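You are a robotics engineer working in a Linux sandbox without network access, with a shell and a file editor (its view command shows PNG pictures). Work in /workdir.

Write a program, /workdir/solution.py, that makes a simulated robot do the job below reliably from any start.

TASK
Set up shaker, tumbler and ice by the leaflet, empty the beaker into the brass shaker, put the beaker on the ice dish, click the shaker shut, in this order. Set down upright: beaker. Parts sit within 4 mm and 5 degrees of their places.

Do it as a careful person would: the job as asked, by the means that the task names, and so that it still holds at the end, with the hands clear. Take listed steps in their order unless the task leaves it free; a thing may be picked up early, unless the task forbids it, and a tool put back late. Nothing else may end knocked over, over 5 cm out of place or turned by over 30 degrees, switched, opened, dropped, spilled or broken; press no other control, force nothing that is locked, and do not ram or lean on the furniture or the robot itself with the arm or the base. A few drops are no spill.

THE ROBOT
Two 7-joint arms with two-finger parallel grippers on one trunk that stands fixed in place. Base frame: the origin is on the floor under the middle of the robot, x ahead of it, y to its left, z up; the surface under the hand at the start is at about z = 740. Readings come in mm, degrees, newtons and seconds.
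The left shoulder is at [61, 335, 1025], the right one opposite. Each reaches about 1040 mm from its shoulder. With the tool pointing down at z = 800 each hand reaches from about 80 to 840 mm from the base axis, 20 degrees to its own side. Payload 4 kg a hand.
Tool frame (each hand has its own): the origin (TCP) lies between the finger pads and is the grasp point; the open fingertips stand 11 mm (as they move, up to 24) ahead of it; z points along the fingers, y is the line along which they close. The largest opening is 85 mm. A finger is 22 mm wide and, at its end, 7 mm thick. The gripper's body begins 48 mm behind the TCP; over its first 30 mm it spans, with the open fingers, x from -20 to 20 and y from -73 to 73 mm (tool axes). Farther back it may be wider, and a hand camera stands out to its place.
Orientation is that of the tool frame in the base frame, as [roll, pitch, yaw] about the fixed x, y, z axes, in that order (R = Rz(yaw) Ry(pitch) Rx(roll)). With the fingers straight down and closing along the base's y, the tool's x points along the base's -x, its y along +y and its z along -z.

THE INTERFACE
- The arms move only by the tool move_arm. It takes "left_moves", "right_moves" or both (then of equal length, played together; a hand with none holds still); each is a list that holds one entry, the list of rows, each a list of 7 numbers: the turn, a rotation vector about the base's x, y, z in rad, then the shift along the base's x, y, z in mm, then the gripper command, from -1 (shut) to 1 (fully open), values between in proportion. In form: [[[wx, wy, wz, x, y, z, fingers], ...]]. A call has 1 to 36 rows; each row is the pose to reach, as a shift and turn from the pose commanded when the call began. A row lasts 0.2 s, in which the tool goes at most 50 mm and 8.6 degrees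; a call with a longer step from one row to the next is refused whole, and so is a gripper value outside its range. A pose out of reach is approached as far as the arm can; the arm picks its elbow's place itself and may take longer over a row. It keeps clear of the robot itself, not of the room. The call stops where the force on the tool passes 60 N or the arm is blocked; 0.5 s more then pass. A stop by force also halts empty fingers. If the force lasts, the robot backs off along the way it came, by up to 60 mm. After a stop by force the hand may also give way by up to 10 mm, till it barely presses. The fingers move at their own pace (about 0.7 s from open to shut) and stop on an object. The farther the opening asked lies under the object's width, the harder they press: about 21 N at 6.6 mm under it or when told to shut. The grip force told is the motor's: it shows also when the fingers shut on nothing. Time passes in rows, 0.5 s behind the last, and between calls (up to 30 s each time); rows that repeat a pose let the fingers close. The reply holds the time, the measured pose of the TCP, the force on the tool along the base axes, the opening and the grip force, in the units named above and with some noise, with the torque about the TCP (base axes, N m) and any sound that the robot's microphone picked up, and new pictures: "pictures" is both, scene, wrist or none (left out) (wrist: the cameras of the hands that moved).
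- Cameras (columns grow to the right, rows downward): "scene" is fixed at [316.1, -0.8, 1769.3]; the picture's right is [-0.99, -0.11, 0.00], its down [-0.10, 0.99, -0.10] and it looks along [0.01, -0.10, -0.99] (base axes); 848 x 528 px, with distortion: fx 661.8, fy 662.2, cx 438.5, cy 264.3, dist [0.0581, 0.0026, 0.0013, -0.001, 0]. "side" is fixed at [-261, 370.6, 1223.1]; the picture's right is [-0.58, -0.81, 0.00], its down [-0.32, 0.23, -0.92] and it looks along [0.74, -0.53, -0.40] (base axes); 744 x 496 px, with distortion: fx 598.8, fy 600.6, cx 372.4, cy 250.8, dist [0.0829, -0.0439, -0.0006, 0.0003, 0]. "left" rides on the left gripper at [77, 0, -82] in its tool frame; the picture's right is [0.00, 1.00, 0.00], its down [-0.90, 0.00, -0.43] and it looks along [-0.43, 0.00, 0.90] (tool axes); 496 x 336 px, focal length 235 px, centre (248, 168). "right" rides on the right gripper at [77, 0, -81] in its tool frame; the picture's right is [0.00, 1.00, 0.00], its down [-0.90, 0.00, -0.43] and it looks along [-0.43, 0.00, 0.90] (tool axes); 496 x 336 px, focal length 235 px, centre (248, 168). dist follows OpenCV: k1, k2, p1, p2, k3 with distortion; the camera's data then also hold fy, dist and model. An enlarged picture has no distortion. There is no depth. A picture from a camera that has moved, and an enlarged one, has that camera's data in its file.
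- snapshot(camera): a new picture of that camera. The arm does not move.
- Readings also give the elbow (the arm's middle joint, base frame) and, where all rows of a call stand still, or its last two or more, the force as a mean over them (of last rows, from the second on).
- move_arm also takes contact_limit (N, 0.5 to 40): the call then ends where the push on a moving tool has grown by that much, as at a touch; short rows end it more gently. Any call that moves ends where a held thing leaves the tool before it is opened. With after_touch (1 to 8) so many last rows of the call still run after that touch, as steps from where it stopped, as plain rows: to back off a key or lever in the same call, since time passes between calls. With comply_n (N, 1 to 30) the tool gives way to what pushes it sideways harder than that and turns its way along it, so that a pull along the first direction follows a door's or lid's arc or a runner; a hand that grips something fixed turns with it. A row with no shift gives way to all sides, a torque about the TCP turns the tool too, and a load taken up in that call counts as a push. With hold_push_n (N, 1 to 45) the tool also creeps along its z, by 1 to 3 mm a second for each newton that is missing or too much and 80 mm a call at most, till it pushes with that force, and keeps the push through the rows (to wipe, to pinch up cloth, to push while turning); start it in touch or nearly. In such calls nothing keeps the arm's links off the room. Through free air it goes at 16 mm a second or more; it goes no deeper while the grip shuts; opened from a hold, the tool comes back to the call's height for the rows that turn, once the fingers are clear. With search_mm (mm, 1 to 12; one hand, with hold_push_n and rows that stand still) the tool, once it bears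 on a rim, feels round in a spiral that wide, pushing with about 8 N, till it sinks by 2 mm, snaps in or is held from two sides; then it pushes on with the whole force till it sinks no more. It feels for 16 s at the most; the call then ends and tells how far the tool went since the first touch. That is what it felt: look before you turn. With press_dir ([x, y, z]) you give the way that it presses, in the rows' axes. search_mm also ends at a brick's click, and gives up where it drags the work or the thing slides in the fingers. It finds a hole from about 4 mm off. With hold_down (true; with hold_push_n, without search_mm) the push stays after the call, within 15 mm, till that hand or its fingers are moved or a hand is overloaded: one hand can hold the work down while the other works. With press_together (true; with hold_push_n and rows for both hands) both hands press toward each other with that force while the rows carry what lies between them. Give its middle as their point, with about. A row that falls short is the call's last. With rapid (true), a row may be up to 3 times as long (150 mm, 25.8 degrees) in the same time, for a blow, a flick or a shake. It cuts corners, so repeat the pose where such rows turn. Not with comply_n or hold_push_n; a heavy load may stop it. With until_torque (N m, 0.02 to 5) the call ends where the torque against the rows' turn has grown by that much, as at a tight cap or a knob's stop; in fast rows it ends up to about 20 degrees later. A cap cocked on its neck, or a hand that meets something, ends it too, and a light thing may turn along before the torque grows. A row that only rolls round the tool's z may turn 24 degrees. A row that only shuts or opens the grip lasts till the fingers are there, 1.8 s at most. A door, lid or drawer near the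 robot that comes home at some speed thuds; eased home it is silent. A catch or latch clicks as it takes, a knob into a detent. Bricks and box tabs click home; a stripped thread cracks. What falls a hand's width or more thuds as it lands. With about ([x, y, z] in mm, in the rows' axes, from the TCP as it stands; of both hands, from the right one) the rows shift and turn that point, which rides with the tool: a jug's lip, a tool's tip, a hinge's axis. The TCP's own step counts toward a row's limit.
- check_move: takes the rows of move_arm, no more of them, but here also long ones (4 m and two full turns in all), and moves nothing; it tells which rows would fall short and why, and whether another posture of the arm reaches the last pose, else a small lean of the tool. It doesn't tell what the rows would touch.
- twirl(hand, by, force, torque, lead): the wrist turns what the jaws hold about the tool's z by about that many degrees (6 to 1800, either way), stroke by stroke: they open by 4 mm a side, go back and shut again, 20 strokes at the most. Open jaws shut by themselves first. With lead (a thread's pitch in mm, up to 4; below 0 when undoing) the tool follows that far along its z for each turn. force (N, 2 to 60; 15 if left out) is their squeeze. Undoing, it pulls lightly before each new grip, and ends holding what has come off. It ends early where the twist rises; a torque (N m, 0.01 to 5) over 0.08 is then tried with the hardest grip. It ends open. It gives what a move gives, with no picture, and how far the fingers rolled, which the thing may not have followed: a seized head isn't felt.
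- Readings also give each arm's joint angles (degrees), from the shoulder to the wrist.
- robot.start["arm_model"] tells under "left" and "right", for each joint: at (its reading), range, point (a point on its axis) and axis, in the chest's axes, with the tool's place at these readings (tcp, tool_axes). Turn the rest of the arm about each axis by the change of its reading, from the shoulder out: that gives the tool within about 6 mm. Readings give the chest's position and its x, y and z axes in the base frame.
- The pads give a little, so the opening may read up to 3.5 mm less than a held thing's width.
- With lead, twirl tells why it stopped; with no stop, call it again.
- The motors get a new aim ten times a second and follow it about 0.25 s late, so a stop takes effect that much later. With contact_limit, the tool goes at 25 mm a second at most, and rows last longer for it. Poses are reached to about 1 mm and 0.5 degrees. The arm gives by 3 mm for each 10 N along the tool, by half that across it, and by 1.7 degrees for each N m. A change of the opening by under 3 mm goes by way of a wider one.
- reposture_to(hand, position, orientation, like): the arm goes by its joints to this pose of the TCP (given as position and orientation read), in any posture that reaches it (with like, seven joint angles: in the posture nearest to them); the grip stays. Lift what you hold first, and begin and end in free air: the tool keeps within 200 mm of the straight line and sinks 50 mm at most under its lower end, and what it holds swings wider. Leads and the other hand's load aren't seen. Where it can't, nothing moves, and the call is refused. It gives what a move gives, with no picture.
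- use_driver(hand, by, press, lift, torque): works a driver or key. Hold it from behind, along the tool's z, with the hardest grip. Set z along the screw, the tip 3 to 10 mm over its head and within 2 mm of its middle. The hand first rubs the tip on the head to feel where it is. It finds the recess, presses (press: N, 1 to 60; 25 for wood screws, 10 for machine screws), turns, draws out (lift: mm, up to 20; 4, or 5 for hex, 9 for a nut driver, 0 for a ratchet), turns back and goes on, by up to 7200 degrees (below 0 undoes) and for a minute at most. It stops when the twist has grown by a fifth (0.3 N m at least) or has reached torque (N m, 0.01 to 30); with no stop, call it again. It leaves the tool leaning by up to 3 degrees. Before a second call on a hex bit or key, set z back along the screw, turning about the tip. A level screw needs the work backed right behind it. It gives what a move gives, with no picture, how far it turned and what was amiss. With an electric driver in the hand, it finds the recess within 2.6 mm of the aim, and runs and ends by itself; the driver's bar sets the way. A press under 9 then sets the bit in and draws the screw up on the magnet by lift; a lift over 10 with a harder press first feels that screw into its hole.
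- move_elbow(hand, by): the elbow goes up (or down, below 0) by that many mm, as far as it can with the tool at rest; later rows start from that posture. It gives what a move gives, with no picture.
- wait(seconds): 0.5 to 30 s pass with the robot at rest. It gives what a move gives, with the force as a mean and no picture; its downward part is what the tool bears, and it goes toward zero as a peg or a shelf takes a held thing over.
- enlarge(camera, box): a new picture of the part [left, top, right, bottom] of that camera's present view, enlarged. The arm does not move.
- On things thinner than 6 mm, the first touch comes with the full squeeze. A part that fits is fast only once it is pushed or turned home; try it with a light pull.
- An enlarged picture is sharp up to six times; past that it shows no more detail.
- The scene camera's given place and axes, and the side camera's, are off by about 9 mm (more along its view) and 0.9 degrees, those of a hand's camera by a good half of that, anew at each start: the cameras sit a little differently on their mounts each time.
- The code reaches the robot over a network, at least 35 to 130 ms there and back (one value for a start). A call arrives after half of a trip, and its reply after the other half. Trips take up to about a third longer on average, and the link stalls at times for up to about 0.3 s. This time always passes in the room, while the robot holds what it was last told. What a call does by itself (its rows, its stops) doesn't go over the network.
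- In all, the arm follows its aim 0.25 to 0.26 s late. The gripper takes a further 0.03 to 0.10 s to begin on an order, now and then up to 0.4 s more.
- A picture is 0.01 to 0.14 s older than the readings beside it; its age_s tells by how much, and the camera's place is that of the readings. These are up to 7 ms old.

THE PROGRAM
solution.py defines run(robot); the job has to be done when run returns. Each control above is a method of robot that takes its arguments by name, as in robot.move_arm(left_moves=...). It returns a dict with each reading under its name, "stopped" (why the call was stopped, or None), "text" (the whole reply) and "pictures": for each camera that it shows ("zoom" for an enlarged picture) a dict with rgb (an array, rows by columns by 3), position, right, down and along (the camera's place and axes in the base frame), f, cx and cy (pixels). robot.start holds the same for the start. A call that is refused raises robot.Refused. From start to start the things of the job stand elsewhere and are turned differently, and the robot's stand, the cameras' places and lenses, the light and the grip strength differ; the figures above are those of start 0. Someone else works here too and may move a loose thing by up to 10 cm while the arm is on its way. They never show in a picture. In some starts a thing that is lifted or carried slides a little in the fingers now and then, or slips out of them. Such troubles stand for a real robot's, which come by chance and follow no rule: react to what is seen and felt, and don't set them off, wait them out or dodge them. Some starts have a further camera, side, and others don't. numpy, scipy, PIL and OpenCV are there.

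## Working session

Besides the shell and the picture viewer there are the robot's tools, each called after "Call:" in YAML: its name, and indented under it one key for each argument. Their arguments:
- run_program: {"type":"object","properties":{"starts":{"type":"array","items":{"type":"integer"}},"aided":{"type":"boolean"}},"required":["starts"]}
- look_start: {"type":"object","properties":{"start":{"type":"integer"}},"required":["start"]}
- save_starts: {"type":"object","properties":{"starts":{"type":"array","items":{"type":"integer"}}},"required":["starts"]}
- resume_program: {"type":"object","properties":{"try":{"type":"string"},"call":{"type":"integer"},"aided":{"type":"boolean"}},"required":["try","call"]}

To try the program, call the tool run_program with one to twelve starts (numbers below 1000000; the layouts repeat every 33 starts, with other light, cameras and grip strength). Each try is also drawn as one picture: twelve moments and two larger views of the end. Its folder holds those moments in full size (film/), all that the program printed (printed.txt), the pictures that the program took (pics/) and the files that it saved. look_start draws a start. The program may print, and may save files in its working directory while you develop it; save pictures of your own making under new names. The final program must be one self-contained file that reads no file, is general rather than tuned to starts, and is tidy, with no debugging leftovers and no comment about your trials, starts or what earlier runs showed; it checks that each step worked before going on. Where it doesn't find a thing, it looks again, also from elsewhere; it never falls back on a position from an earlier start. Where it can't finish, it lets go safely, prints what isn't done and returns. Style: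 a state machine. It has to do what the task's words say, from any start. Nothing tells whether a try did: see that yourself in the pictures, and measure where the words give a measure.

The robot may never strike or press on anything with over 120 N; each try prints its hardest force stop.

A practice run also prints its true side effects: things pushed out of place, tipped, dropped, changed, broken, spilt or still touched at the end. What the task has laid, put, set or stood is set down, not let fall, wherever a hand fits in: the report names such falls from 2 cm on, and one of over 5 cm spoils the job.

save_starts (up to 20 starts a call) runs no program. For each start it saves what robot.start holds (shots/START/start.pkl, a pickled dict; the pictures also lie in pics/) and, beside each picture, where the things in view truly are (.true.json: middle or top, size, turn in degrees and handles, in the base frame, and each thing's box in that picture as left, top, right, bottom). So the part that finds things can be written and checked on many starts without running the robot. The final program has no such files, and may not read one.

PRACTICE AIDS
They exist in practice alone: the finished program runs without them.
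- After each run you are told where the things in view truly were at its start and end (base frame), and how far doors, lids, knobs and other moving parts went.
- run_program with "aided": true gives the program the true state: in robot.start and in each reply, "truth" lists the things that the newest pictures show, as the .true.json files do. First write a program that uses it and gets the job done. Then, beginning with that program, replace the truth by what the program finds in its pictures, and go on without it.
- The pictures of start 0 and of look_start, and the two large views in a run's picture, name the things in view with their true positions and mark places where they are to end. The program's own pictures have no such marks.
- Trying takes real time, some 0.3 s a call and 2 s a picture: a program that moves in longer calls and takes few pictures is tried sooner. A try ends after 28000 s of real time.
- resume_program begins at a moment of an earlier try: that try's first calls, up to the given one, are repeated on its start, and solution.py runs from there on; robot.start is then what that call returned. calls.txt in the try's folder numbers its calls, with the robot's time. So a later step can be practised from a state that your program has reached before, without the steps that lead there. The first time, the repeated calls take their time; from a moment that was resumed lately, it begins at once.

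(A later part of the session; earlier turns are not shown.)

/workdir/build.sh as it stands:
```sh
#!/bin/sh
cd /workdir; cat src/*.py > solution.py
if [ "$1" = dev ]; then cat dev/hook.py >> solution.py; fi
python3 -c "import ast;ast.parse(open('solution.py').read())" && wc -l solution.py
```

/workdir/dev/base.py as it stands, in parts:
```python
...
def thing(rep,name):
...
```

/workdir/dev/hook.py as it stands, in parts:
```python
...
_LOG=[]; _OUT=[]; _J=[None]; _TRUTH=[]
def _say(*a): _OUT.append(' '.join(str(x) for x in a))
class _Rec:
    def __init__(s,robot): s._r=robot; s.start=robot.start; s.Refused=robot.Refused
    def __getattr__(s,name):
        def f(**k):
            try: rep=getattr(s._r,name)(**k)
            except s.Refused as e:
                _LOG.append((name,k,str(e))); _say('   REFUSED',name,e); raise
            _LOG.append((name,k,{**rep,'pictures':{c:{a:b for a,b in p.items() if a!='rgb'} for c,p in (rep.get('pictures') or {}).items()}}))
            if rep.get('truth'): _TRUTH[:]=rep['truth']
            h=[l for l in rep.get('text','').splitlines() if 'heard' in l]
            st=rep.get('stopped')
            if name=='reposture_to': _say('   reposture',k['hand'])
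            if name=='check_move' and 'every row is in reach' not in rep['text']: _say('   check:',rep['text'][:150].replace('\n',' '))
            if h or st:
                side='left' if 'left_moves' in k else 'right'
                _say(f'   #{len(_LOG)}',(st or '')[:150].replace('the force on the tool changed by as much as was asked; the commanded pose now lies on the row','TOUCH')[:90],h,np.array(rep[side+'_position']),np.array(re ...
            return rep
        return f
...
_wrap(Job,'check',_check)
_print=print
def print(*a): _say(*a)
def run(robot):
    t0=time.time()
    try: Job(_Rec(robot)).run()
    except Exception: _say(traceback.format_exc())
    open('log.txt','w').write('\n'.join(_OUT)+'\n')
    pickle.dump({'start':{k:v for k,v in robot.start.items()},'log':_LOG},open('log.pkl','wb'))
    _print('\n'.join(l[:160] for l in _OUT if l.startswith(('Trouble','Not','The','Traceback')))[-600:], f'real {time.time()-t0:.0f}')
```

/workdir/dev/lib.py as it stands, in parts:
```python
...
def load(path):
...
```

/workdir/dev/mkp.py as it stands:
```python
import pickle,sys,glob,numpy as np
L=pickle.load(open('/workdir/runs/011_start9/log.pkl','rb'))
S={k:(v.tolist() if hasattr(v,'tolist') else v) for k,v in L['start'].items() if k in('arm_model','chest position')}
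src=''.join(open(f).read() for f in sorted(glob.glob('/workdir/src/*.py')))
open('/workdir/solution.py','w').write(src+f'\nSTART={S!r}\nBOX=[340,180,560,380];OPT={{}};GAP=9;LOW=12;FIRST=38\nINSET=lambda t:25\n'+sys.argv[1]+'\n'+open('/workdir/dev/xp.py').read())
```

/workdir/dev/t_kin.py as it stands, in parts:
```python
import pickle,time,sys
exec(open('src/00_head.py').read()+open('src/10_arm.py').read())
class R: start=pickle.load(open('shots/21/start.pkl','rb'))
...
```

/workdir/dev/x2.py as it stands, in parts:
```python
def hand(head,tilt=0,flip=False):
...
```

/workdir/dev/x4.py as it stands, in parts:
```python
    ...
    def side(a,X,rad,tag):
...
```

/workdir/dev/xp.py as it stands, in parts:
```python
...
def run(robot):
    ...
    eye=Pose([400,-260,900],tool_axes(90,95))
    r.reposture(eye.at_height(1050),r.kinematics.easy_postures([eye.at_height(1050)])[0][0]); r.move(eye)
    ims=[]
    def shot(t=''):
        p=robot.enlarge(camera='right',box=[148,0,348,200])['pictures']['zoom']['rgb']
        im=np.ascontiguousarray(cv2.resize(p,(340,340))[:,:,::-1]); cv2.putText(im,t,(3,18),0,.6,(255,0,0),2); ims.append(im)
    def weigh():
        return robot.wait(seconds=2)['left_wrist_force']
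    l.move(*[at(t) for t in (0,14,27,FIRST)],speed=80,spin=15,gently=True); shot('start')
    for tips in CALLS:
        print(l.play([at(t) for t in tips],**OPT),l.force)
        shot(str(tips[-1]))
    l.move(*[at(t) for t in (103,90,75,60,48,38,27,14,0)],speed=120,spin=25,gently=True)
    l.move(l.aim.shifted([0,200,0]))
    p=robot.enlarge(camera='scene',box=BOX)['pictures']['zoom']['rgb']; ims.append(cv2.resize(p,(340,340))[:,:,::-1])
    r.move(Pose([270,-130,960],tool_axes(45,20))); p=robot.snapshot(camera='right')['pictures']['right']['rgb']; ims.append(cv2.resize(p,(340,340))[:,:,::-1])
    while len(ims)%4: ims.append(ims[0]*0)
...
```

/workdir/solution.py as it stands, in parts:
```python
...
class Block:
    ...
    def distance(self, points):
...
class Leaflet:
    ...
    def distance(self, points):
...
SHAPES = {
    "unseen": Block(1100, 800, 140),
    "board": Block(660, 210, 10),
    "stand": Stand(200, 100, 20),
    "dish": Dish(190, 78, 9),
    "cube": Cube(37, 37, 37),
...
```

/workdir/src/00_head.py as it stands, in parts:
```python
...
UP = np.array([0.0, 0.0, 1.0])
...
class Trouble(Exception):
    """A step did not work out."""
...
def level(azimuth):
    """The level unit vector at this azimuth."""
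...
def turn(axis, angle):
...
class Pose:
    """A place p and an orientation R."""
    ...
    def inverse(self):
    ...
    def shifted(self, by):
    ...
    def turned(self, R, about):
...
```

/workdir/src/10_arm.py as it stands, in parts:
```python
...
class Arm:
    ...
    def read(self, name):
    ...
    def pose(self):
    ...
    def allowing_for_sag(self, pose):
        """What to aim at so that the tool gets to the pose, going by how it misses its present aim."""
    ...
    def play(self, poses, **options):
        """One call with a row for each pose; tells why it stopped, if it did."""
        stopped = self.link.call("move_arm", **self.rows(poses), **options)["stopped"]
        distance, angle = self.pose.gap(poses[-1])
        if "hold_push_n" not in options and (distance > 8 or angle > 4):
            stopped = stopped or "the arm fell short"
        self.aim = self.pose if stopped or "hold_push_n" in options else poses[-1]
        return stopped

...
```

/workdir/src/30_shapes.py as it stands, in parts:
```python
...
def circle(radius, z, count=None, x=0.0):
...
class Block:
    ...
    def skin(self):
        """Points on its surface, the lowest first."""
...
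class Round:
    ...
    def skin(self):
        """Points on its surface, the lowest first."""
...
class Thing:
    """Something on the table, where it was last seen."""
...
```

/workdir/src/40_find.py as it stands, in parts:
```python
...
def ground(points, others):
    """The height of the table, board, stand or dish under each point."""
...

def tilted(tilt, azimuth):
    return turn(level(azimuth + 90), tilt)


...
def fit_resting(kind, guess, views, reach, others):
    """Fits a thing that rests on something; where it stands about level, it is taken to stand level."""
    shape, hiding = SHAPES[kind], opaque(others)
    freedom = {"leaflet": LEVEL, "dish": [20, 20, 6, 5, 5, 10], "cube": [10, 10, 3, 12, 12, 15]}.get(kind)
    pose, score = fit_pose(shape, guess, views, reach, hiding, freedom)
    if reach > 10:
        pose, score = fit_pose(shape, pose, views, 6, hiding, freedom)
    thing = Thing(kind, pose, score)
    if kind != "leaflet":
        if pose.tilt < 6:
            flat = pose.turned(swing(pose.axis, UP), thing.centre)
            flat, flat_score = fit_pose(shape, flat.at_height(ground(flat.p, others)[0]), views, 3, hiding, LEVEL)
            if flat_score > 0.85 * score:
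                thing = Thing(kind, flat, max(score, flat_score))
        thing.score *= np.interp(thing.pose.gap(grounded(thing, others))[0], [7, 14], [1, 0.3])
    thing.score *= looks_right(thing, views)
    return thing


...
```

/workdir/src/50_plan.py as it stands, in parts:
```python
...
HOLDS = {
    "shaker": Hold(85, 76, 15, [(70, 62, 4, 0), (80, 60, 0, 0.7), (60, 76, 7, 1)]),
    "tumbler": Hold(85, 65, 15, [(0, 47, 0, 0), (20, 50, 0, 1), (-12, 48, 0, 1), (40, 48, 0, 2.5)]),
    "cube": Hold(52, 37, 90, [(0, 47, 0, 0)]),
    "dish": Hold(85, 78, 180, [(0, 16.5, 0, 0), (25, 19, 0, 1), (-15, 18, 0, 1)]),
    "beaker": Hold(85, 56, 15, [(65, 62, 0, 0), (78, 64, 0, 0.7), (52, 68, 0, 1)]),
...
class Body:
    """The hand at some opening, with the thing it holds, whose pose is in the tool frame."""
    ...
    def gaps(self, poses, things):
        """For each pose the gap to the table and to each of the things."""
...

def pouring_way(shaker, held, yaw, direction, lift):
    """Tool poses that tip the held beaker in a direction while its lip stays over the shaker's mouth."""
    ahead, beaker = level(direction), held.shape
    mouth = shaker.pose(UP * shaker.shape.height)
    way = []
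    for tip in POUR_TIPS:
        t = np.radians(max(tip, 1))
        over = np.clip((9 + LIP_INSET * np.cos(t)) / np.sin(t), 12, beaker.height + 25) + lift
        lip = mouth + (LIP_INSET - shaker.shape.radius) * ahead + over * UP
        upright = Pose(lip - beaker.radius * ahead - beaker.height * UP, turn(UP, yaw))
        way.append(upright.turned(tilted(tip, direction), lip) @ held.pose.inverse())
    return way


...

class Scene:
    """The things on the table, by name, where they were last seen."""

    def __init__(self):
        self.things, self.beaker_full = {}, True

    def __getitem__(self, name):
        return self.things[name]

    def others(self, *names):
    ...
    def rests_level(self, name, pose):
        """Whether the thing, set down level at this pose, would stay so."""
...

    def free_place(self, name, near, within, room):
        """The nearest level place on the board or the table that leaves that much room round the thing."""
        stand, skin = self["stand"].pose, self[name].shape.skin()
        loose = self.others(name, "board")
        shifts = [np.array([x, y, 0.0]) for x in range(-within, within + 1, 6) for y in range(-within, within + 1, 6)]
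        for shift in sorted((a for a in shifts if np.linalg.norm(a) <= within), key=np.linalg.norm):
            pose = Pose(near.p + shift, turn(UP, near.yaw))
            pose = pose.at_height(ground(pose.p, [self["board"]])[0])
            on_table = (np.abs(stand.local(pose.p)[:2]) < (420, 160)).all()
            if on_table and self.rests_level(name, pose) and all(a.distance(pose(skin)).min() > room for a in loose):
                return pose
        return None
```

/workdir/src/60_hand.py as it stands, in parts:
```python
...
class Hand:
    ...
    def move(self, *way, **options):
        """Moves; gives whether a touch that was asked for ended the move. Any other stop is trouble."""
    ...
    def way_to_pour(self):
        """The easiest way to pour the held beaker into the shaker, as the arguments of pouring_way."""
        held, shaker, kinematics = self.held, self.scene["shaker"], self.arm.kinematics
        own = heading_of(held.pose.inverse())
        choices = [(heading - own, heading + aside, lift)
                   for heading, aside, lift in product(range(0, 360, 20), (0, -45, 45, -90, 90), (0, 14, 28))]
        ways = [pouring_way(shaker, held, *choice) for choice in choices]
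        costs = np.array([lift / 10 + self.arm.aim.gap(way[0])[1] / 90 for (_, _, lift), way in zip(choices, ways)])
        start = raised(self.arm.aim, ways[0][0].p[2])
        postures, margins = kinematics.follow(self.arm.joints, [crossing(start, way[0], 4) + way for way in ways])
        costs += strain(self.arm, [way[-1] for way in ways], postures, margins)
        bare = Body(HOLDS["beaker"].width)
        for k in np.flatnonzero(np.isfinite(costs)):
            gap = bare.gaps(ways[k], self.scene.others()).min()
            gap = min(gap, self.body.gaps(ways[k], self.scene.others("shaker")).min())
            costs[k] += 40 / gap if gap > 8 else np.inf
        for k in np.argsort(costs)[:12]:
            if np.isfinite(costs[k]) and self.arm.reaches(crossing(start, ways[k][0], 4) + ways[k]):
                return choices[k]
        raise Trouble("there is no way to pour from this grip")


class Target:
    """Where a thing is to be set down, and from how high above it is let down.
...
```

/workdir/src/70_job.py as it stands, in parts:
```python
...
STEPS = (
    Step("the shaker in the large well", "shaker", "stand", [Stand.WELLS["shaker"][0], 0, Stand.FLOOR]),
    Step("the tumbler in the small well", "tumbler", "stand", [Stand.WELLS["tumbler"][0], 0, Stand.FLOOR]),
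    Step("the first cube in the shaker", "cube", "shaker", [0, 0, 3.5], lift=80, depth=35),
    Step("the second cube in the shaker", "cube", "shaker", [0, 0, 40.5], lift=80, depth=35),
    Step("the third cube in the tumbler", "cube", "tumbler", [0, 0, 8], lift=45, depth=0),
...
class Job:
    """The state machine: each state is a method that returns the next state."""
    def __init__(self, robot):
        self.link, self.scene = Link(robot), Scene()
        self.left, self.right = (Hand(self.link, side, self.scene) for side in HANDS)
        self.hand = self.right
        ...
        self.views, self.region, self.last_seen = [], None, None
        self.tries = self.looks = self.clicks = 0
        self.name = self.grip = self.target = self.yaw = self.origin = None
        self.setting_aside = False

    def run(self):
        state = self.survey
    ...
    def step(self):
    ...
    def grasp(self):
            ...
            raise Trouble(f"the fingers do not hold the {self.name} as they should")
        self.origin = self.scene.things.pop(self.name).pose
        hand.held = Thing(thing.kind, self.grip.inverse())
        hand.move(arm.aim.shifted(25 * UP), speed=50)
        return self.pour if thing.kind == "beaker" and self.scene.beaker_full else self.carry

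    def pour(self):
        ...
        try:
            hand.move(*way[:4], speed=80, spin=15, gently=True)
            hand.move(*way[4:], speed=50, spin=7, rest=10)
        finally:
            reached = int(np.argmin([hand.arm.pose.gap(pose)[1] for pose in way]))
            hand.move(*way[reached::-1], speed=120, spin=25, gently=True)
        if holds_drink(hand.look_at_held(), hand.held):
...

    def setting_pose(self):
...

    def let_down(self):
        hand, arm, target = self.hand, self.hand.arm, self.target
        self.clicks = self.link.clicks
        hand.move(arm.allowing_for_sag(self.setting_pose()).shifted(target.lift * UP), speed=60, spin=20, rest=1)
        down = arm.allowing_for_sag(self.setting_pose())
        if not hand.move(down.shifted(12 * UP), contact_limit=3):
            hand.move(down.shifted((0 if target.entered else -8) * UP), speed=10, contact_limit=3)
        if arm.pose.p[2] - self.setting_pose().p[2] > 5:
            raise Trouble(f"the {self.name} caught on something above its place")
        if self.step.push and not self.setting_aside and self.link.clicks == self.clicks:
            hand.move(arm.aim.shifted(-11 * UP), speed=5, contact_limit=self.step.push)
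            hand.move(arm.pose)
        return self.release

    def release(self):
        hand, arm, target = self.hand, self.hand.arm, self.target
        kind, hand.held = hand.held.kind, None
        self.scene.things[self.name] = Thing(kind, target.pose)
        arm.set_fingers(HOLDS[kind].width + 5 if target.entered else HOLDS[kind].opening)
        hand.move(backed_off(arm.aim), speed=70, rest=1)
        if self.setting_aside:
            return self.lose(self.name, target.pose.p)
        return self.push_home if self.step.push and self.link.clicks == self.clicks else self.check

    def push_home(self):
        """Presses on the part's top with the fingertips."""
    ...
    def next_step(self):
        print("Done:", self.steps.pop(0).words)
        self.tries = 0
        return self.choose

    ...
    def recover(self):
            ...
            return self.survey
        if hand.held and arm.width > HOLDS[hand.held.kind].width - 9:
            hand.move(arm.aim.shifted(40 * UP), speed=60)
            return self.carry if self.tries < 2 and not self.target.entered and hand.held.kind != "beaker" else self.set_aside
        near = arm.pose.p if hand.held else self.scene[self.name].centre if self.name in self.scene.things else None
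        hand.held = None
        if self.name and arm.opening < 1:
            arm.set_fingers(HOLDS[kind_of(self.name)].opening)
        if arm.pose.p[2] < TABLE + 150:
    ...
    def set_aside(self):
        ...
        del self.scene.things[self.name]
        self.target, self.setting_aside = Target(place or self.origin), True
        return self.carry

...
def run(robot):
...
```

Call:
resume_program:
  try: "011_start9"
  call: 203

```text
start 9: the program ran to its end; ended at 337 s after 11 calls; force stops 0; side effects: cobbler beaker is still touched; picture: runs/014_start9/film.png
truly, at the start (base frame, mm): brass shaker middle [463.0, 92.0, 809.0], turned 2.0 degrees; low tumbler middle [493.0, -240.0, 786.0], turned 171.0 degrees; big ice cube middle [355.0, 220.0, 772.0], turned -3.0 degrees; big ice cube middle [355.0, 158.0, 772.0], turned 4.0 degrees; big ice cube middle [355.0, 96.0, 772.0], turned -1.0 degrees; beaker middle [506.0, 235.0, 806.0], turned -52.0 degrees; ice dish middle [355.0, 158.0, 754.0], turned -90.0 degrees; strainer insert middle [371.0, -267.0, 763.0], turned -127.0 degrees; domed shaker lid middle [281.0, -141.0, 775.0], turned -81.0 degrees; shaker cap middle [388.0, -447.0, 752.0], turned 100.0 degrees; slate stand middle [418.0, -70.0, 760.0], turned -90.0 degrees; shaker board middle [418.0, -70.0, 745.0], turned -90.0 degrees; leaflet middle [734.0, -1.0, 873.0], turned -72.0 degrees
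truly, at the end (base frame, mm): brass shaker middle [420.0, -22.0, 817.0], turned 3.0 degrees; low tumbler middle [418.0, -123.0, 794.0], turned 172.0 degrees; big ice cube middle [418.0, -125.0, 784.0], turned -1.0 degrees; big ice cube middle [424.0, -27.0, 817.0], turned 1.0 degrees; beaker middle [375.0, 188.0, 957.0], turned -46.0 degrees; ice dish middle [355.0, 158.0, 754.0], turned -90.0 degrees; strainer insert middle [371.0, -267.0, 763.0], turned -127.0 degrees; domed shaker lid middle [281.0, -141.0, 775.0], turned -81.0 degrees; shaker cap middle [388.0, -447.0, 752.0], turned 100.0 degrees; slate stand middle [418.0, -70.0, 760.0], turned -90.0 degrees; shaker board middle [418.0, -70.0, 745.0], turned -90.0 degrees; leaflet middle [734.0, -1.0, 873.0], turned -72.0 degrees
None [-0.2  0.8 -1. ]
```

View /workdir/runs/014_start9/m.png

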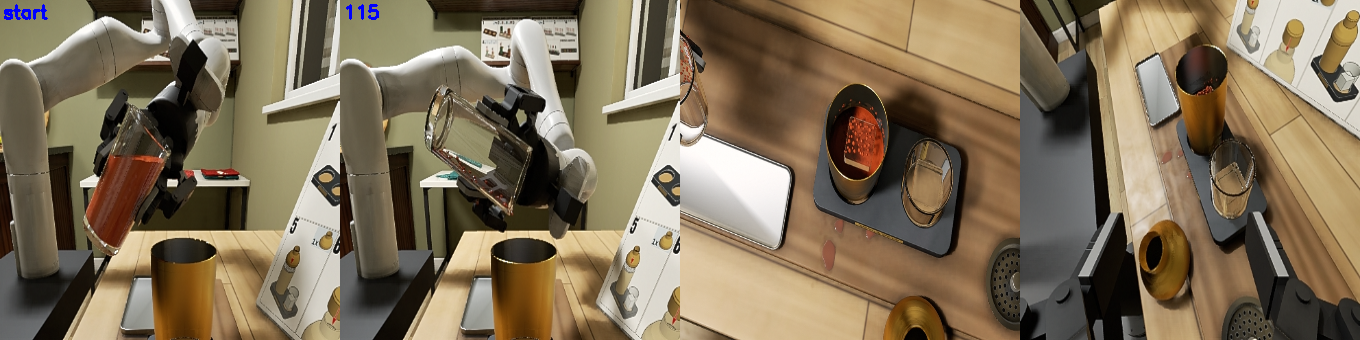

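```bash
cd /workdir && sed -i 's/for t in (0,14,27,FIRST)/for t in (0,14,FIRST)/' dev/xp.py && python3 dev/mkp.py "GAP=28;LOW=28;FIRST=24;CALLS=[[26,30,36,42,48,54,60,65,69,72,75,78,81,84,87,90,94,98,102,106,110,115]+[115]*8]"
```

```text
(no output)
```

Call:
resume_program:
  try: "011_start9"
  call: 203

```text
start 9: the program ran to its end; ended at 337 s after 11 calls; force stops 0; side effects: cobbler beaker is still touched; picture: runs/015_start9/film.png
truly, at the start (base frame, mm): brass shaker middle [463.0, 92.0, 809.0], turned 2.0 degrees; low tumbler middle [493.0, -240.0, 786.0], turned 171.0 degrees; big ice cube middle [355.0, 220.0, 772.0], turned -3.0 degrees; big ice cube middle [355.0, 158.0, 772.0], turned 4.0 degrees; big ice cube middle [355.0, 96.0, 772.0], turned -1.0 degrees; beaker middle [506.0, 235.0, 806.0], turned -52.0 degrees; ice dish middle [355.0, 158.0, 754.0], turned -90.0 degrees; strainer insert middle [371.0, -267.0, 763.0], turned -127.0 degrees; domed shaker lid middle [281.0, -141.0, 775.0], turned -81.0 degrees; shaker cap middle [388.0, -447.0, 752.0], turned 100.0 degrees; slate stand middle [418.0, -70.0, 760.0], turned -90.0 degrees; shaker board middle [418.0, -70.0, 745.0], turned -90.0 degrees; leaflet middle [734.0, -1.0, 873.0], turned -72.0 degrees
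truly, at the end (base frame, mm): brass shaker middle [420.0, -22.0, 817.0], turned 3.0 degrees; low tumbler middle [418.0, -123.0, 794.0], turned 172.0 degrees; big ice cube middle [418.0, -125.0, 784.0], turned -1.0 degrees; big ice cube middle [422.0, -24.0, 817.0], turned 0.0 degrees; beaker middle [374.0, 188.0, 957.0], turned -46.0 degrees; ice dish middle [355.0, 158.0, 754.0], turned -90.0 degrees; strainer insert middle [371.0, -267.0, 763.0], turned -127.0 degrees; domed shaker lid middle [281.0, -141.0, 775.0], turned -81.0 degrees; shaker cap middle [388.0, -447.0, 752.0], turned 100.0 degrees; slate stand middle [418.0, -70.0, 760.0], turned -90.0 degrees; shaker board middle [418.0, -70.0, 745.0], turned -90.0 degrees; leaflet middle [734.0, -1.0, 873.0], turned -72.0 degrees
None [-0.5  0.  -3. ]
```

View /workdir/runs/015_start9/m.png

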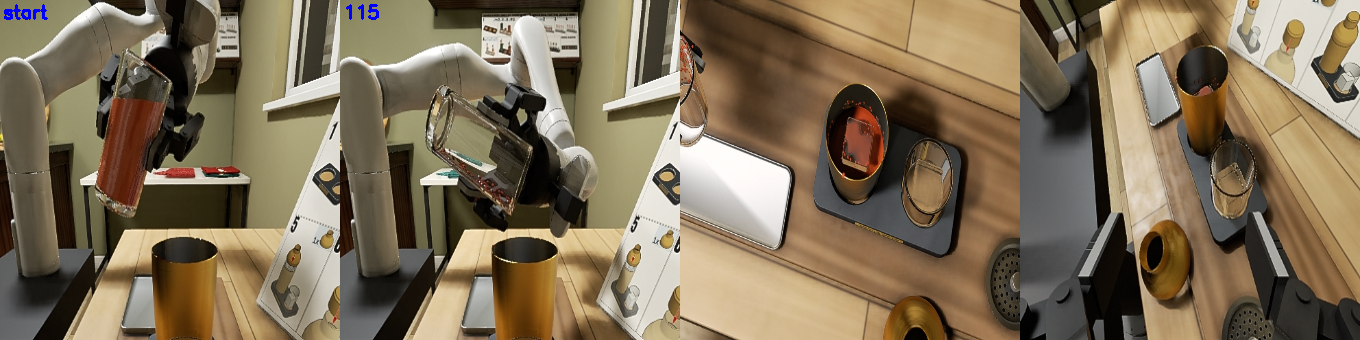

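```bash
cd /workdir
python3 - <<'E'
import re
def sub(f,a,b):
    s=open(f).read(); assert s.count(a)==1,(f,a,s.count(a)); open(f,'w').write(s.replace(a,b))
sub('src/10_arm.py','''        if "hold_push_n" not in options and (distance > 8 or angle > 4):
            stopped = stopped or "the arm fell short"
        self.aim = self.pose if stopped or "hold_push_n" in options else poses[-1]
''','''        if distance > (20 if "contact_limit" in options else 8) or angle > 4:
            stopped = stopped or "the arm fell short"
        self.aim = self.pose if stopped else poses[-1]
''')
s=open('src/50_plan.py').read()
a=s.index('def pouring_way'); b=s.index('class Scene')
s=s[:a]+'''# The beaker's tips: up to just before the drink flows, and then one for each row. The flow starts briskly,
# as a trickle would run down the outer wall.
TIPS_BEFORE = (0, 12, 24)
TIPS_POURING = (26, 30, 36, 42, 48, 54, 60, 65, 69, 72, 75, 78, 81, 84, 87, 90, 94, 98, 102, 106, 110, 115)
TIPS = TIPS_BEFORE + TIPS_POURING[2::2] + TIPS_POURING[-1:]
LIP_INSET = 25.0


def pouring_way(shaker, held, yaw, direction, gap, tips=TIPS):
    """Tool poses that tip the held beaker in a direction, its lip over the shaker and its wall a gap off the rim."""
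    ahead, beaker = level(direction), held.shape
    mouth = shaker.pose(UP * shaker.shape.height)
    way = []
    for tip in tips:
        t = np.radians(max(tip, 1))
        over = np.clip((gap + LIP_INSET * np.cos(t)) / np.sin(t), gap, beaker.height + 25)
        lip = mouth + (LIP_INSET - shaker.shape.radius) * ahead + over * UP
        upright = Pose(lip - beaker.radius * ahead - beaker.height * UP, turn(UP, yaw))
        way.append(upright.turned(tilted(tip, direction), lip) @ held.pose.inverse())
    return way


'''+s[b:]
open('src/50_plan.py','w').write(s)
sub('src/60_hand.py','''(heading - own, heading + aside, lift)
                   for heading, aside, lift in product(range(0, 360, 20), (0, -45, 45, -90, 90), (0, 14, 28))]''','''(heading - own, heading + aside, gap)
                   for heading, aside, gap in product(range(0, 360, 20), (0, -45, 45, -90, 90), (14, 22, 30, 38))]''')
sub('src/60_hand.py','''[lift / 10 + self.arm.aim.gap(way[0])[1] / 90 for (_, _, lift), way''','''[gap / 8 + self.arm.aim.gap(way[0])[1] / 90 for (_, _, gap), way''')
sub('src/60_hand.py','''costs[k] += 40 / gap if gap > 8 else np.inf''','''costs[k] += 20 / gap if gap > 7 else np.inf''')
sub('src/70_job.py','''        try:
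            hand.move(*way[:4], speed=80, spin=15, gently=True)
            hand.move(*way[4:], speed=50, spin=7, rest=10)
        finally:
''','''        try:
            hand.move(*way[:len(TIPS_BEFORE)], speed=80, spin=15, gently=True)
            stopped = hand.arm.play(pouring_way(shaker, hand.held, *choice, TIPS_POURING) + way[-1:] * 12)
            if stopped:
                raise Trouble(stopped)
        finally:
''')
E
cat > /tmp/a.py <<'E'
exec(open('/workdir/dev/lib.py').read())
L=pickle.load(open('runs/011_start9/log.pkl','rb'))
shaker=Thing('shaker',Pose([420,-22,758]))
for grip,c in HOLDS['beaker'].grips:
  held=Thing('beaker',grip.inverse())
  for aside in (0,45,90):
    out=[]
    for gap in (14,22,30,38):
        way=pouring_way(shaker,held,0,aside,gap,TIPS_BEFORE+TIPS_POURING)
        g=Body(56).gaps(way,[shaker])[:,1]; out.append((round(g.min(),1),(TIPS_BEFORE+TIPS_POURING)[g.argmin()], round(max(a.gap(b)[0] for a,b in zip(way[2:],way[3:])))))
    print(grip.p,aside,out)
E
python3 /tmp/a.py; cat runs/011_start33/log.txt | cut -c1-200 | sed -n 1,200p | grep -n "pour\|lid\|Trouble" | head -20
```

```text
[ 0.  0. 62.] 0 [(np.float64(25.7), 48, 9), (np.float64(32.8), 54, 11), (np.float64(40.2), 60, 13), (np.float64(47.7), 60, 15)]
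[ 0.  0. 62.] 45 [(np.float64(3.4), 48, 9), (np.float64(10.9), 54, 11), (np.float64(18.8), 60, 13), (np.float64(26.8), 65, 15)]
[ 0.  0. 62.] 90 [(np.float64(-7.9), 65, 9), (np.float64(-4.2), 72, 11), (np.float64(0.8), 78, 13), (np.float64(7.7), 84, 15)]
[ 0.  0. 64.] 0 [(np.float64(26.0), 54, 9), (np.float64(33.2), 60, 11), (np.float64(40.6), 65, 13), (np.float64(48.1), 69, 15)]
[ 0.  0. 64.] 45 [(np.float64(3.7), 54, 9), (np.float64(11.5), 60, 11), (np.float64(19.4), 65, 13), (np.float64(27.4), 69, 15)]
[ 0.  0. 64.] 90 [(np.float64(-5.8), 60, 9), (np.float64(-2.3), 65, 11), (np.float64(2.9), 75, 13), (np.float64(10.1), 78, 15)]
[ 0.  0. 68.] 0 [(np.float64(22.0), 115, 9), (np.float64(25.5), 115, 11), (np.float64(30.1), 115, 13), (np.float64(35.5), 115, 15)]
[ 0.  0. 68.] 45 [(np.float64(3.3), 48, 9), (np.float64(11.0), 54, 11), (np.float64(18.9), 60, 13), (np.float64(25.3), 115, 15)]
[ 0.  0. 68.] 90 [(np.float64(-12.3), 78, 9), (np.float64(-8.6), 87, 11), (np.float64(-3.7), 90, 13), (np.float64(2.5), 94, 15)]
10:[91s #83] stock stand 1.00 [ 369. -120.  760.] t0 | leaflet 0.23 [ 651. -116.  806.] t0 | dish 0.74 [307. 108. 752.] t3 | shaker 0.56 [549.  -9. 797.] t57 | beaker 0.64 [454. 150. 805.] t0 | lid 0.56 
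18:Trouble at 'let_down': the shaker caught on something above its place
57:  pour (0.00029004070975702234, -30, 28)
75:[444s #261] choose lid right grip [ 0.  0. 62.] head -150 lean 0
81:Trouble at 'let_down': the arm fell short
82:Trouble at 'recover': the arm fell short
85:Trouble at 'carry': stopped in row 7 (right hand): the force on the tool passed its limit at 82 N (the readings are from after the stop); the commanded pose is now the measured one
88:Trouble at 'carry': stopped in row 7 (right hand): the force on the tool passed its limit at 66 N (the readings are from after the stop); the commanded pose is now the measured one
91:Trouble at 'carry': stopped in row 7 (right hand): the force on the tool passed its limit at 60 N (the readings are from after the stop); the commanded pose is now the measured one
94:Trouble at 'carry': stopped in row 7 (right hand): the force on the tool passed its limit at 60 N (the readings are from after the stop); the commanded pose is now the measured one
97:Trouble at 'carry': stopped in row 7 (right hand): the force on the tool passed its limit at 60 N (the readings are from after the stop); the commanded pose is now the measured one
100:Trouble at setting down: stopped in row 7 (right hand): the force on the tool passed its limit at 60 N (the readings are from after the stop); the commanded pose is now the measured one
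103:Not done: the lid clicked on; the cap clicked on
```

```bash
cd /workdir && sed -n 8,82p runs/011_start33/log.txt | cut -c1-190
```

```text
   reposture left
calib left [-2.1  4.7  5.8] [ 0.1  0.3 -0.2] [ 369.1 -119.6  750. ] 89.99
[91s #83] stock stand 1.00 [ 369. -120.  760.] t0 | leaflet 0.23 [ 651. -116.  806.] t0 | dish 0.74 [307. 108. 752.] t3 | shaker 0.56 [549.  -9. 797.] t57 | beaker 0.64 [454. 150. 805.] t0 |
   reposture left
[124s #93] ice [(0.57, 'err[ 0.6  1.2 -2.5] t0/0 y1'), (0.58, 'err[ 1.1  0.6 -2. ] t0/0 y-0'), (0.52, 'err[ 0.8 -0.1 -3. ] t0/0 y-1')]
[131s #95] choose shaker right grip [-3.6 -1.  63.4] head -170 lean 14
  #98 hover True 0.51 moved [-1.  -0.9 -0. ] err[ 1.2 -1.3 -1.1] t57/57
  #105 held 0.60 w75.9 prior err[-0.7  2.  -0.9] t0/1 fit err[0.5 0.8 0.3] t1/1
   #108 stopped in row 5 (right hand): TOUCH's line, as far along as t [] [371.  -72.9 826.3] [ 0.  -0.3 -2.5] 75.9
  #108 down [1.2 0.7 6.3] head -60
Trouble at 'let_down': the shaker caught on something above its place
  #112 held 0.61 w75.9 prior err[0.7 0.3 0.3] t0/1 fit err[0.6 0.3 0.4] t0/1
   #115 stopped in row 8 (right hand): TOUCH's line, as far along as t [] [370.2 -74.1 820.4] [-0.7 -0.4  1.3] 75.9
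  #115 down [ 0.3 -0.6  0.4] head -60
   reposture right
   reposture right
[188s #125]  check 0.50 off [ 1.2 -1.1  0. ] err[ 1.3 -0.6 -0.2] t0/0 free 0.52 err[-0.4 -1.3  0.3] t2/0
Done: the shaker in the large well
[188s #125] choose tumbler right grip [ 0.  0. 47.] head -240 lean 0
  #128 hover True 0.70 moved [-0.6  0.4 -0. ] err[ 0.4 -0.2 -0.5] t0/0
  #135 held 0.70 w65.0 prior err[0.1 0.2 0.5] t0/0 fit err[ 0.8 -0.1 -0.5] t0/0
   #138 stopped in row 8 (right hand): TOUCH's line, as far along as t [] [ 368.8 -172.5  807. ] [ 0.1 -0.3 -1.7] 65.0
  #138 down [0.4 0.6 1.2] head -240
   reposture right
[230s #147]  check 0.70 off [ 0.8  0.3 -0. ] err[ 0.9 -0.3 -0.7] t0/0 free 0.72 err[ 1.  -0.2 -1.5] t0/0
Done: the tumbler in the small well
[230s #147] choose cube 2 right grip [ 0.  0. 47.] head -91 lean 0
  #150 hover True 0.69 moved [ 0.1 -2.2  0. ] err[ 1.2 -1.5 -2. ] t0/0 y1
  #157 held 0.66 w36.9 prior err[-0.1 -1.3 -1.8] t0/1 y0 fit err[-0.1 -2.3 -1.9] t1/1 y0
  #160 down [ 0.8 -0.8 -0.6] head -90
[255s #165]  check 0.75 off [ 1.8 -0.7  0. ] err[ 0.1 -1.3 -0.2] t0/0 y0 free 0.64 err[ 1.3 -1.   6.2] t4/0 y0
Done: the first cube in the shaker
[255s #165] choose cube 1 right grip [ 0.  0. 47.] head -85 lean 0
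  #168 hover True 0.59 moved [ 0.4 -3.3  0. ] err[ 1.1 -2.  -2.5] t0/0 y-0
  #175 held 0.70 w36.7 prior err[-0.2 -2.1  0.2] t0/1 y0 fit err[ 0.5 -0.7 -0.7] t1/1 y0
  #178 down [-1.5 -1.2 -1.8] head -90
[280s #183]  check 0.65 off [-1.  -1.5  0. ] err[ 3.3 -1.2 -0.2] t0/0 y-2 free 0.61 err[ 0.2  1.7 10.8] t11/0 y-2
Done: the second cube in the shaker
[280s #183] choose cube 3 right grip [ 0.  0. 47.] head -94 lean 0
  #186 hover True 0.47 moved [ 0.3 -2.1  0. ] err[ 1.1 -2.2 -3. ] t0/0 y1
  #193 held 0.74 w36.7 prior err[ 0.1 -2.4 -4.2] t0/0 y0 fit err[ 0.7 -1.1 -1. ] t3/0 y0
  #196 down [ 1.8  1.3 -0.8] head -90
[303s #201]  check 0.45 off [-0.2 -1.2  0. ] err[ 1.7 -0.4  0.3] t0/0 y0 free 0.56 err[4.3 0.2 9.9] t9/0 y0
Done: the third cube in the tumbler
Done: the ice dish lying level
   reposture right
[316s #204] choose beaker left grip [ 0.  0. 62.] head 60 lean 65
  #207 hover True 0.69 moved [ 0.9  1.5 -0. ] err[ 1.1  1.9 -0.5] t0/0
  #212 held 0.72 w55.0 prior err[2.8 3.9 1.6] t0/0 fit err[ 0.9  1.3 -1.7] t0/0
  pour (0.00029004070975702234, -30, 28)
  #216 held 0.75 w55.0 prior err[ 0.3  1.9 -1.5] t0/0 fit err[ 0.7  2.3 -1.2] t0/0
  #221 held 0.74 w55.0 prior err[ 0.7  2.3 -1. ] t0/0 fit err[ 0.2  2.  -1.1] t1/0
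  #224 held 0.76 w55.0 prior err[ 0.4  2.  -1.3] t3/3 fit err[ 0.5  1.7 -1.7] t3/3
   #227 stopped in row 8 (left hand): TOUCH's line, as far along as th [] [304.3 110.8 819.2] [-0.1  0.   0.6] 55.0
  #227 down [-1.6 -0.4  2.7] head 60
   reposture left
   reposture left
[402s #237]  check 0.59 off [-0.2 -0.7  0. ] err[ 2.1 -0.3 -3.5] t3/0 free 0.76 err[ 0.1  0.1 -1.5] t0/0
Done: the beaker emptied into the shaker and stood on the dish
[408s #239] choose strainer right grip [ 0.  0. 35.] head -180 lean 10
  #242 hover True 0.61 moved [-1.3 -0.6  0. ] err[ 0.1 -0.7 -0.3] t10/10
  #249 held 0.64 w15.3 prior err[-1.4  0.2 -2.6] t1/0 fit err[ 0.3 -0.2 -0.5] t0/0
   #252 stopped in row 8 (right hand): TOUCH's line, as far along as t [] [367.5 -71.9 901.6] [-0.4 -1.6 -1.2] 15.3
  #252 down [-0.8  0.4  0.4] head -180
   reposture right
[444s #261]  check 0.73 off [-0.2 -0.3  0. ] err[ 1.1 -0.9 -0.2] t0/0 free 0.74 err[ 1.  -0.9  0. ] t0/0
Done: the strainer in the shaker
[444s #261] choose lid right grip [ 0.  0. 62.] head -150 lean 0
  #264 hover True 0.45 moved [-0.6 -0.1 -0. ] err[ 0.5 -0.5 -0. ] t0/0
  #271 held 0.57 w39.9 prior err[0.3 0.2 1.5] t0/0 fit err[-1.  -1.4 -2.1] t2/0
   #274 stopped in row 9 (right hand): TOUCH's line, as far along as t [] [371.5 -71.6 932.8] [-1.7 -0.6  0.6] 39.9
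   #275  ['heard: snap'] [372.  -71.  930.6] [-2.6 -3.  17.2] 39.9
  #275 down [-0.7 -0.6 -1.7] head -150
Trouble at 'let_down': the arm fell short
Trouble at 'recover': the arm fell short
```

```bash
cd /workdir && python3 - <<'E'
def sub(f,a,b):
    s=open(f).read(); assert s.count(a)==1,(f,a,s.count(a)); open(f,'w').write(s.replace(a,b))
J='src/70_job.py'
s=open(J).read()
a=s.index('    def let_down(self):'); b=s.index('    def release(self):')
s=s[:a]+'''    def let_down(self):
        """Lowers the thing in stages till it touches; after a miss, it tries a little to one side."""
        hand, arm, target = self.hand, self.hand.arm, self.target
        aside = 2.2 * level(120 * self.misses) * (self.misses > 1)
        place = self.setting_pose().shifted(aside)
        self.clicks = self.link.clicks
        hand.move(arm.allowing_for_sag(place).shifted(target.lift * UP), speed=60, spin=20, rest=1)
        for height, speed in ((0.55 * target.lift, 25), (6, 25), (0, 10)) if target.entered else ((0.55 * target.lift, 25), (-8, 12)):
            if hand.move(arm.allowing_for_sag(place).shifted(height * UP), speed=speed, contact_limit=3):
                break
        if arm.pose.p[2] - place.p[2] > 5.5:
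            self.misses += 1
            raise Trouble(f"the {self.name} caught on something above its place")
        self.seated = True
        return self.press if self.step.push and not self.setting_aside else self.release

    def press(self):
        """Pushes the held part down till it clicks."""
        hand, arm = self.hand, self.hand.arm
        if self.link.clicks == self.clicks:
            hand.move(arm.aim.shifted(-12 * UP), speed=5, contact_limit=self.step.push)
            arm.aim = arm.pose
        return self.release

'''+s[b:]
open(J,'w').write(s)
sub(J,'''            arm.aim = arm.pose
        return self.release''','''            hand.move(arm.pose)
        return self.release''')
sub(J,'''self.tries = self.looks = self.clicks = 0''','''self.tries = self.looks = self.misses = self.clicks = 0''')
sub(J,'''        self.setting_aside = False

''','''        self.setting_aside = self.seated = False

''')
sub(J,'''        self.origin = self.scene.things.pop(self.name).pose
        hand.held = Thing(thing.kind, self.grip.inverse())
        hand.move(arm.aim.shifted(25 * UP), speed=50)
''','''        self.origin, self.seated = self.scene.things.pop(self.name).pose, False
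        hand.held = Thing(thing.kind, self.grip.inverse())
        if hand.move(arm.aim.shifted(25 * UP), contact_limit=14):
            self.target, self.setting_aside, self.seated = Target(self.origin), True, True
            hand.move(pick, contact_limit=3)
            raise Trouble(f"the {self.name} is stuck")
''')
sub(J,'''        self.tries = 0
        return self.choose''','''        self.tries = self.misses = 0
        return self.choose''')
sub(J,'''        if hand.held and arm.width > HOLDS[hand.held.kind].width - 9:
            hand.move(arm.aim.shifted(40 * UP), speed=60)
            return self.carry if self.tries < 2 and not self.target.entered and hand.held.kind != "beaker" else self.set_aside
''','''        if hand.held and arm.width > HOLDS[hand.held.kind].width - 9:
            if self.seated:
                return self.release
            hand.move(arm.aim.shifted(40 * UP), speed=60)
            full = hand.held.kind == "beaker" and self.scene.beaker_full
            return self.carry if 0 < self.misses < 5 and not self.target.entered and not full else self.set_aside
''')
sub(J,'''        self.target, self.setting_aside = Target(place or self.origin), True
''','''        self.target, self.setting_aside, self.misses = Target(place or self.origin), True, 0
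''')
sub('src/40_find.py','''            if flat_score > 0.85 * score:''','''            if flat_score > (0.7 if stays_level(shape, flat, others) else 1.0) * score:''')
sub('src/40_find.py','''def tilted(tilt''','''def stays_level(shape, pose, others):
    """Whether a thing of this shape, set down level at this pose, would stay so."""
    foot = shape.skin() * [1, 1, 0]
    return (ground(pose(circle(5, 0)[0]), others) > ground(pose(foot), others).max() - 1).all()


def tilted(tilt''')
E
grep -n "rests_level" src/*.py; cat > /tmp/a.py <<'E'
exec(open('/workdir/dev/lib.py').read())
# calibrate lid and cap profile by looking at zoomed pictures with truth
L=pickle.load(open('runs/011_start9/log.pkl','rb'))
import json
pics=sorted(glob.glob('runs/011_start9/pics/*_zoom.png'))
en=[(i,r) for i,(n,k,r) in enumerate(L['log']) if n=='enlarge']
print(len(pics),len(en))
for (i,r),f in zip(en,pics):
    if i>245: print(i+1,f[-12:],[(t['name'][:8],t['centre'],t['size']) for t in r['truth'] if 'lid' in t['name'] or 'cap' in t['name']])
E
python3 /tmp/a.py
```

```text
src/50_plan.py:138:    def rests_level(self, name, pose):
src/50_plan.py:152:            if on_table and self.rests_level(name, pose) and all(a.distance(pose(skin)).min() > room for a in loose):
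src/70_job.py:172:            if dish.tilt < 3 and self.scene.rests_level("dish", dish):
87 87
249 283_zoom.png [('domed sh', [281.0, -141.0, 775.0], [89.0, 89.0, 58.0]), ('shaker c', [388.0, -447.0, 752.0], [47.0, 47.0, 24.0])]
252 287_zoom.png [('domed sh', [281.0, -141.0, 775.0], [89.0, 89.0, 58.0]), ('shaker c', [388.0, -447.0, 752.0], [47.0, 47.0, 24.0])]
259 294_zoom.png [('domed sh', [421.0, -20.0, 946.0], [89.0, 89.0, 58.0]), ('shaker c', [388.0, -447.0, 752.0], [47.0, 47.0, 24.0])]
269 305_zoom.png [('domed sh', [420.0, -21.0, 896.0], [89.0, 89.0, 58.0]), ('shaker c', [388.0, -447.0, 752.0], [47.0, 47.0, 24.0])]
273 309_zoom.png [('domed sh', [420.0, -21.0, 896.0], [89.0, 89.0, 58.0]), ('shaker c', [388.0, -447.0, 752.0], [47.0, 47.0, 24.0])]
276 313_zoom.png [('domed sh', [420.0, -21.0, 896.0], [89.0, 89.0, 58.0]), ('shaker c', [388.0, -447.0, 752.0], [47.0, 47.0, 24.0])]
283 320_zoom.png [('domed sh', [420.0, -21.0, 896.0], [89.0, 89.0, 58.0]), ('shaker c', [419.0, -22.0, 956.0], [47.0, 47.0, 24.0])]
293 331_zoom.png [('domed sh', [420.0, -21.0, 896.0], [89.0, 89.0, 58.0]), ('shaker c', [420.0, -21.0, 919.0], [47.0, 47.0, 24.0])]
296 334_zoom.png [('domed sh', [420.0, -21.0, 896.0], [89.0, 89.0, 58.0]), ('shaker c', [420.0, -21.0, 919.0], [47.0, 47.0, 24.0])]
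```

```bash
cd /workdir && python3 - <<'E'
def sub(f,a,b):
    s=open(f).read(); assert s.count(a)==1,(f,a,s.count(a)); open(f,'w').write(s.replace(a,b))
s=open('src/50_plan.py').read()
a=s.index('    def rests_level'); b=s.index('    def free_place')
open('src/50_plan.py','w').write(s[:a]+s[b:])
sub('src/50_plan.py','''            if on_table and self.rests_level(name, pose) and all(a.distance(pose(skin)).min() > room for a in loose):
''','''            steady = stays_level(shape, pose, self.others(name), 16)
            if on_table and steady and all(other.distance(pose(skin)).min() > room for other in loose):
''')
sub('src/50_plan.py','''        stand, skin = self["stand"].pose, self[name].shape.skin()
''','''        stand, shape, skin = self["stand"].pose, self[name].shape, self[name].shape.skin()
''')
sub('src/40_find.py','''def stays_level(shape, pose, others):
    """Whether a thing of this shape, set down level at this pose, would stay so."""
    foot = shape.skin() * [1, 1, 0]
    return (ground(pose(circle(5, 0)[0]), others) > ground(pose(foot), others).max() - 1).all()
''','''def stays_level(shape, pose, others, margin):
    """Whether a thing of this shape, set down level at this pose, has its middle that far within what bears it."""
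    foot = shape.skin() * [1, 1, 0]
    return (ground(pose(circle(margin, 0)[0]), others) > ground(pose(foot), others).max() - 1).all()
''')
sub('src/40_find.py','stays_level(shape, flat, others) else','stays_level(shape, flat, others, 3) else')
sub('src/70_job.py','''self.scene.rests_level("dish", dish)''','''stays_level(SHAPES["dish"], dish, self.scene.others("dish"), 12)''')

H='dev/hook.py'
sub(H,'''_print=print
''','''import io,zlib,base64
_CK=[]
class _P(pickle.Pickler):
    def persistent_id(s,o):
        if isinstance(o,_Rec): return 'robot'
        if isinstance(o,type) and globals().get(o.__name__) is o: return 'c:'+o.__name__
        if isinstance(o,Step) and o in STEPS: return 's:%d'%STEPS.index(o)
        for k,v in SHAPES.items():
            if o is v: return 'h:'+k
        if isinstance(o,np.ndarray) and o.size>20000: return 'z:'+repr((o.shape,str(o.dtype)))
def _loads(data,robot):
    class U(pickle.Unpickler):
        def persistent_load(s,i):
            return robot if i=='robot' else globals()[i[2:]] if i[0]=='c' else STEPS[int(i[2:])] if i[0]=='s' else SHAPES[i[2:]] if i[0]=='h' else np.zeros(*eval(i[2:]))
    return U(io.BytesIO(zlib.decompress(data))).load()
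def _state(name):
    old=getattr(Job,name)
    def new(j):
        v,j.views=j.views,[]; f=io.BytesIO()
        try: _P(f).dump(j); _CK.append((len(_LOG),name,j.name,zlib.compress(f.getvalue())))
        finally: j.views=v
        return old(j)
    new.__name__=name; setattr(Job,name,new)
for _n in ('choose','approach','grasp','pour','carry','let_down','release','check','recover','look_again','finish'): _state(_n)
RESUME=None
_print=print
''')
sub(H,'''    try: Job(_Rec(robot)).run()
''','''    try:
        if RESUME:
            j=_loads(base64.b64decode(RESUME[1]),_Rec(robot)); j.link.reply={**j.link.reply,**robot.start}
            _LOG.extend([('x',{},{})]*RESUME[2])
            for k,v in RESUME[3].items(): setattr(j,k,v)
            Job.survey=lambda s:getattr(s,RESUME[0]); j.run()
        else: Job(_Rec(robot)).run()
''')
sub(H,"""'log':_LOG}""","""'log':_LOG,'ck':_CK}""")
sub(H,'''class _Rec:
    def __init__(s,robot): s._r=robot; s.start=robot.start; s.Refused=robot.Refused
    def __getattr__(s,name):
''','''class _Rec:
    def __init__(s,robot): s._r=robot; s.start=robot.start; s.Refused=robot.Refused
    def __getattr__(s,name):
        if name.startswith('__'): raise AttributeError(name)
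''')
sub(H,"""_print('\\n'.join(l[:160] for l in _OUT if l.startswith(('Trouble','Not','The','Traceback')))[-600:]""","""_print('\\n'.join(l[:90] for l in _OUT if l.startswith(('Trouble','Not','The','Traceback')))[-300:]""")
E
cat > dev/res.py <<'E'
"""res.py RUN            list checkpoints;  res.py RUN CALL STATE  build solution.py resuming there"""
import pickle,sys,os,base64
L=pickle.load(open(f'/workdir/runs/{sys.argv[1]}/log.pkl','rb'))
if len(sys.argv)==2: print(' '.join(f'{c}:{n}' + (f'({w})' if n=='approach' else '') for c,n,w,d in L['ck']))
else:
    c,n,w,d=[k for k in L['ck'] if k[0]==int(sys.argv[2]) and k[1]==sys.argv[3]][0]
    os.system('/workdir/build.sh dev')
    open('/workdir/solution.py','a').write(f'\nRESUME=({n!r},{base64.b64encode(d)!r},{c},{sys.argv[4] if len(sys.argv)>4 else {}})\n')
E
./build.sh dev
```

```text
1944 solution.py
```

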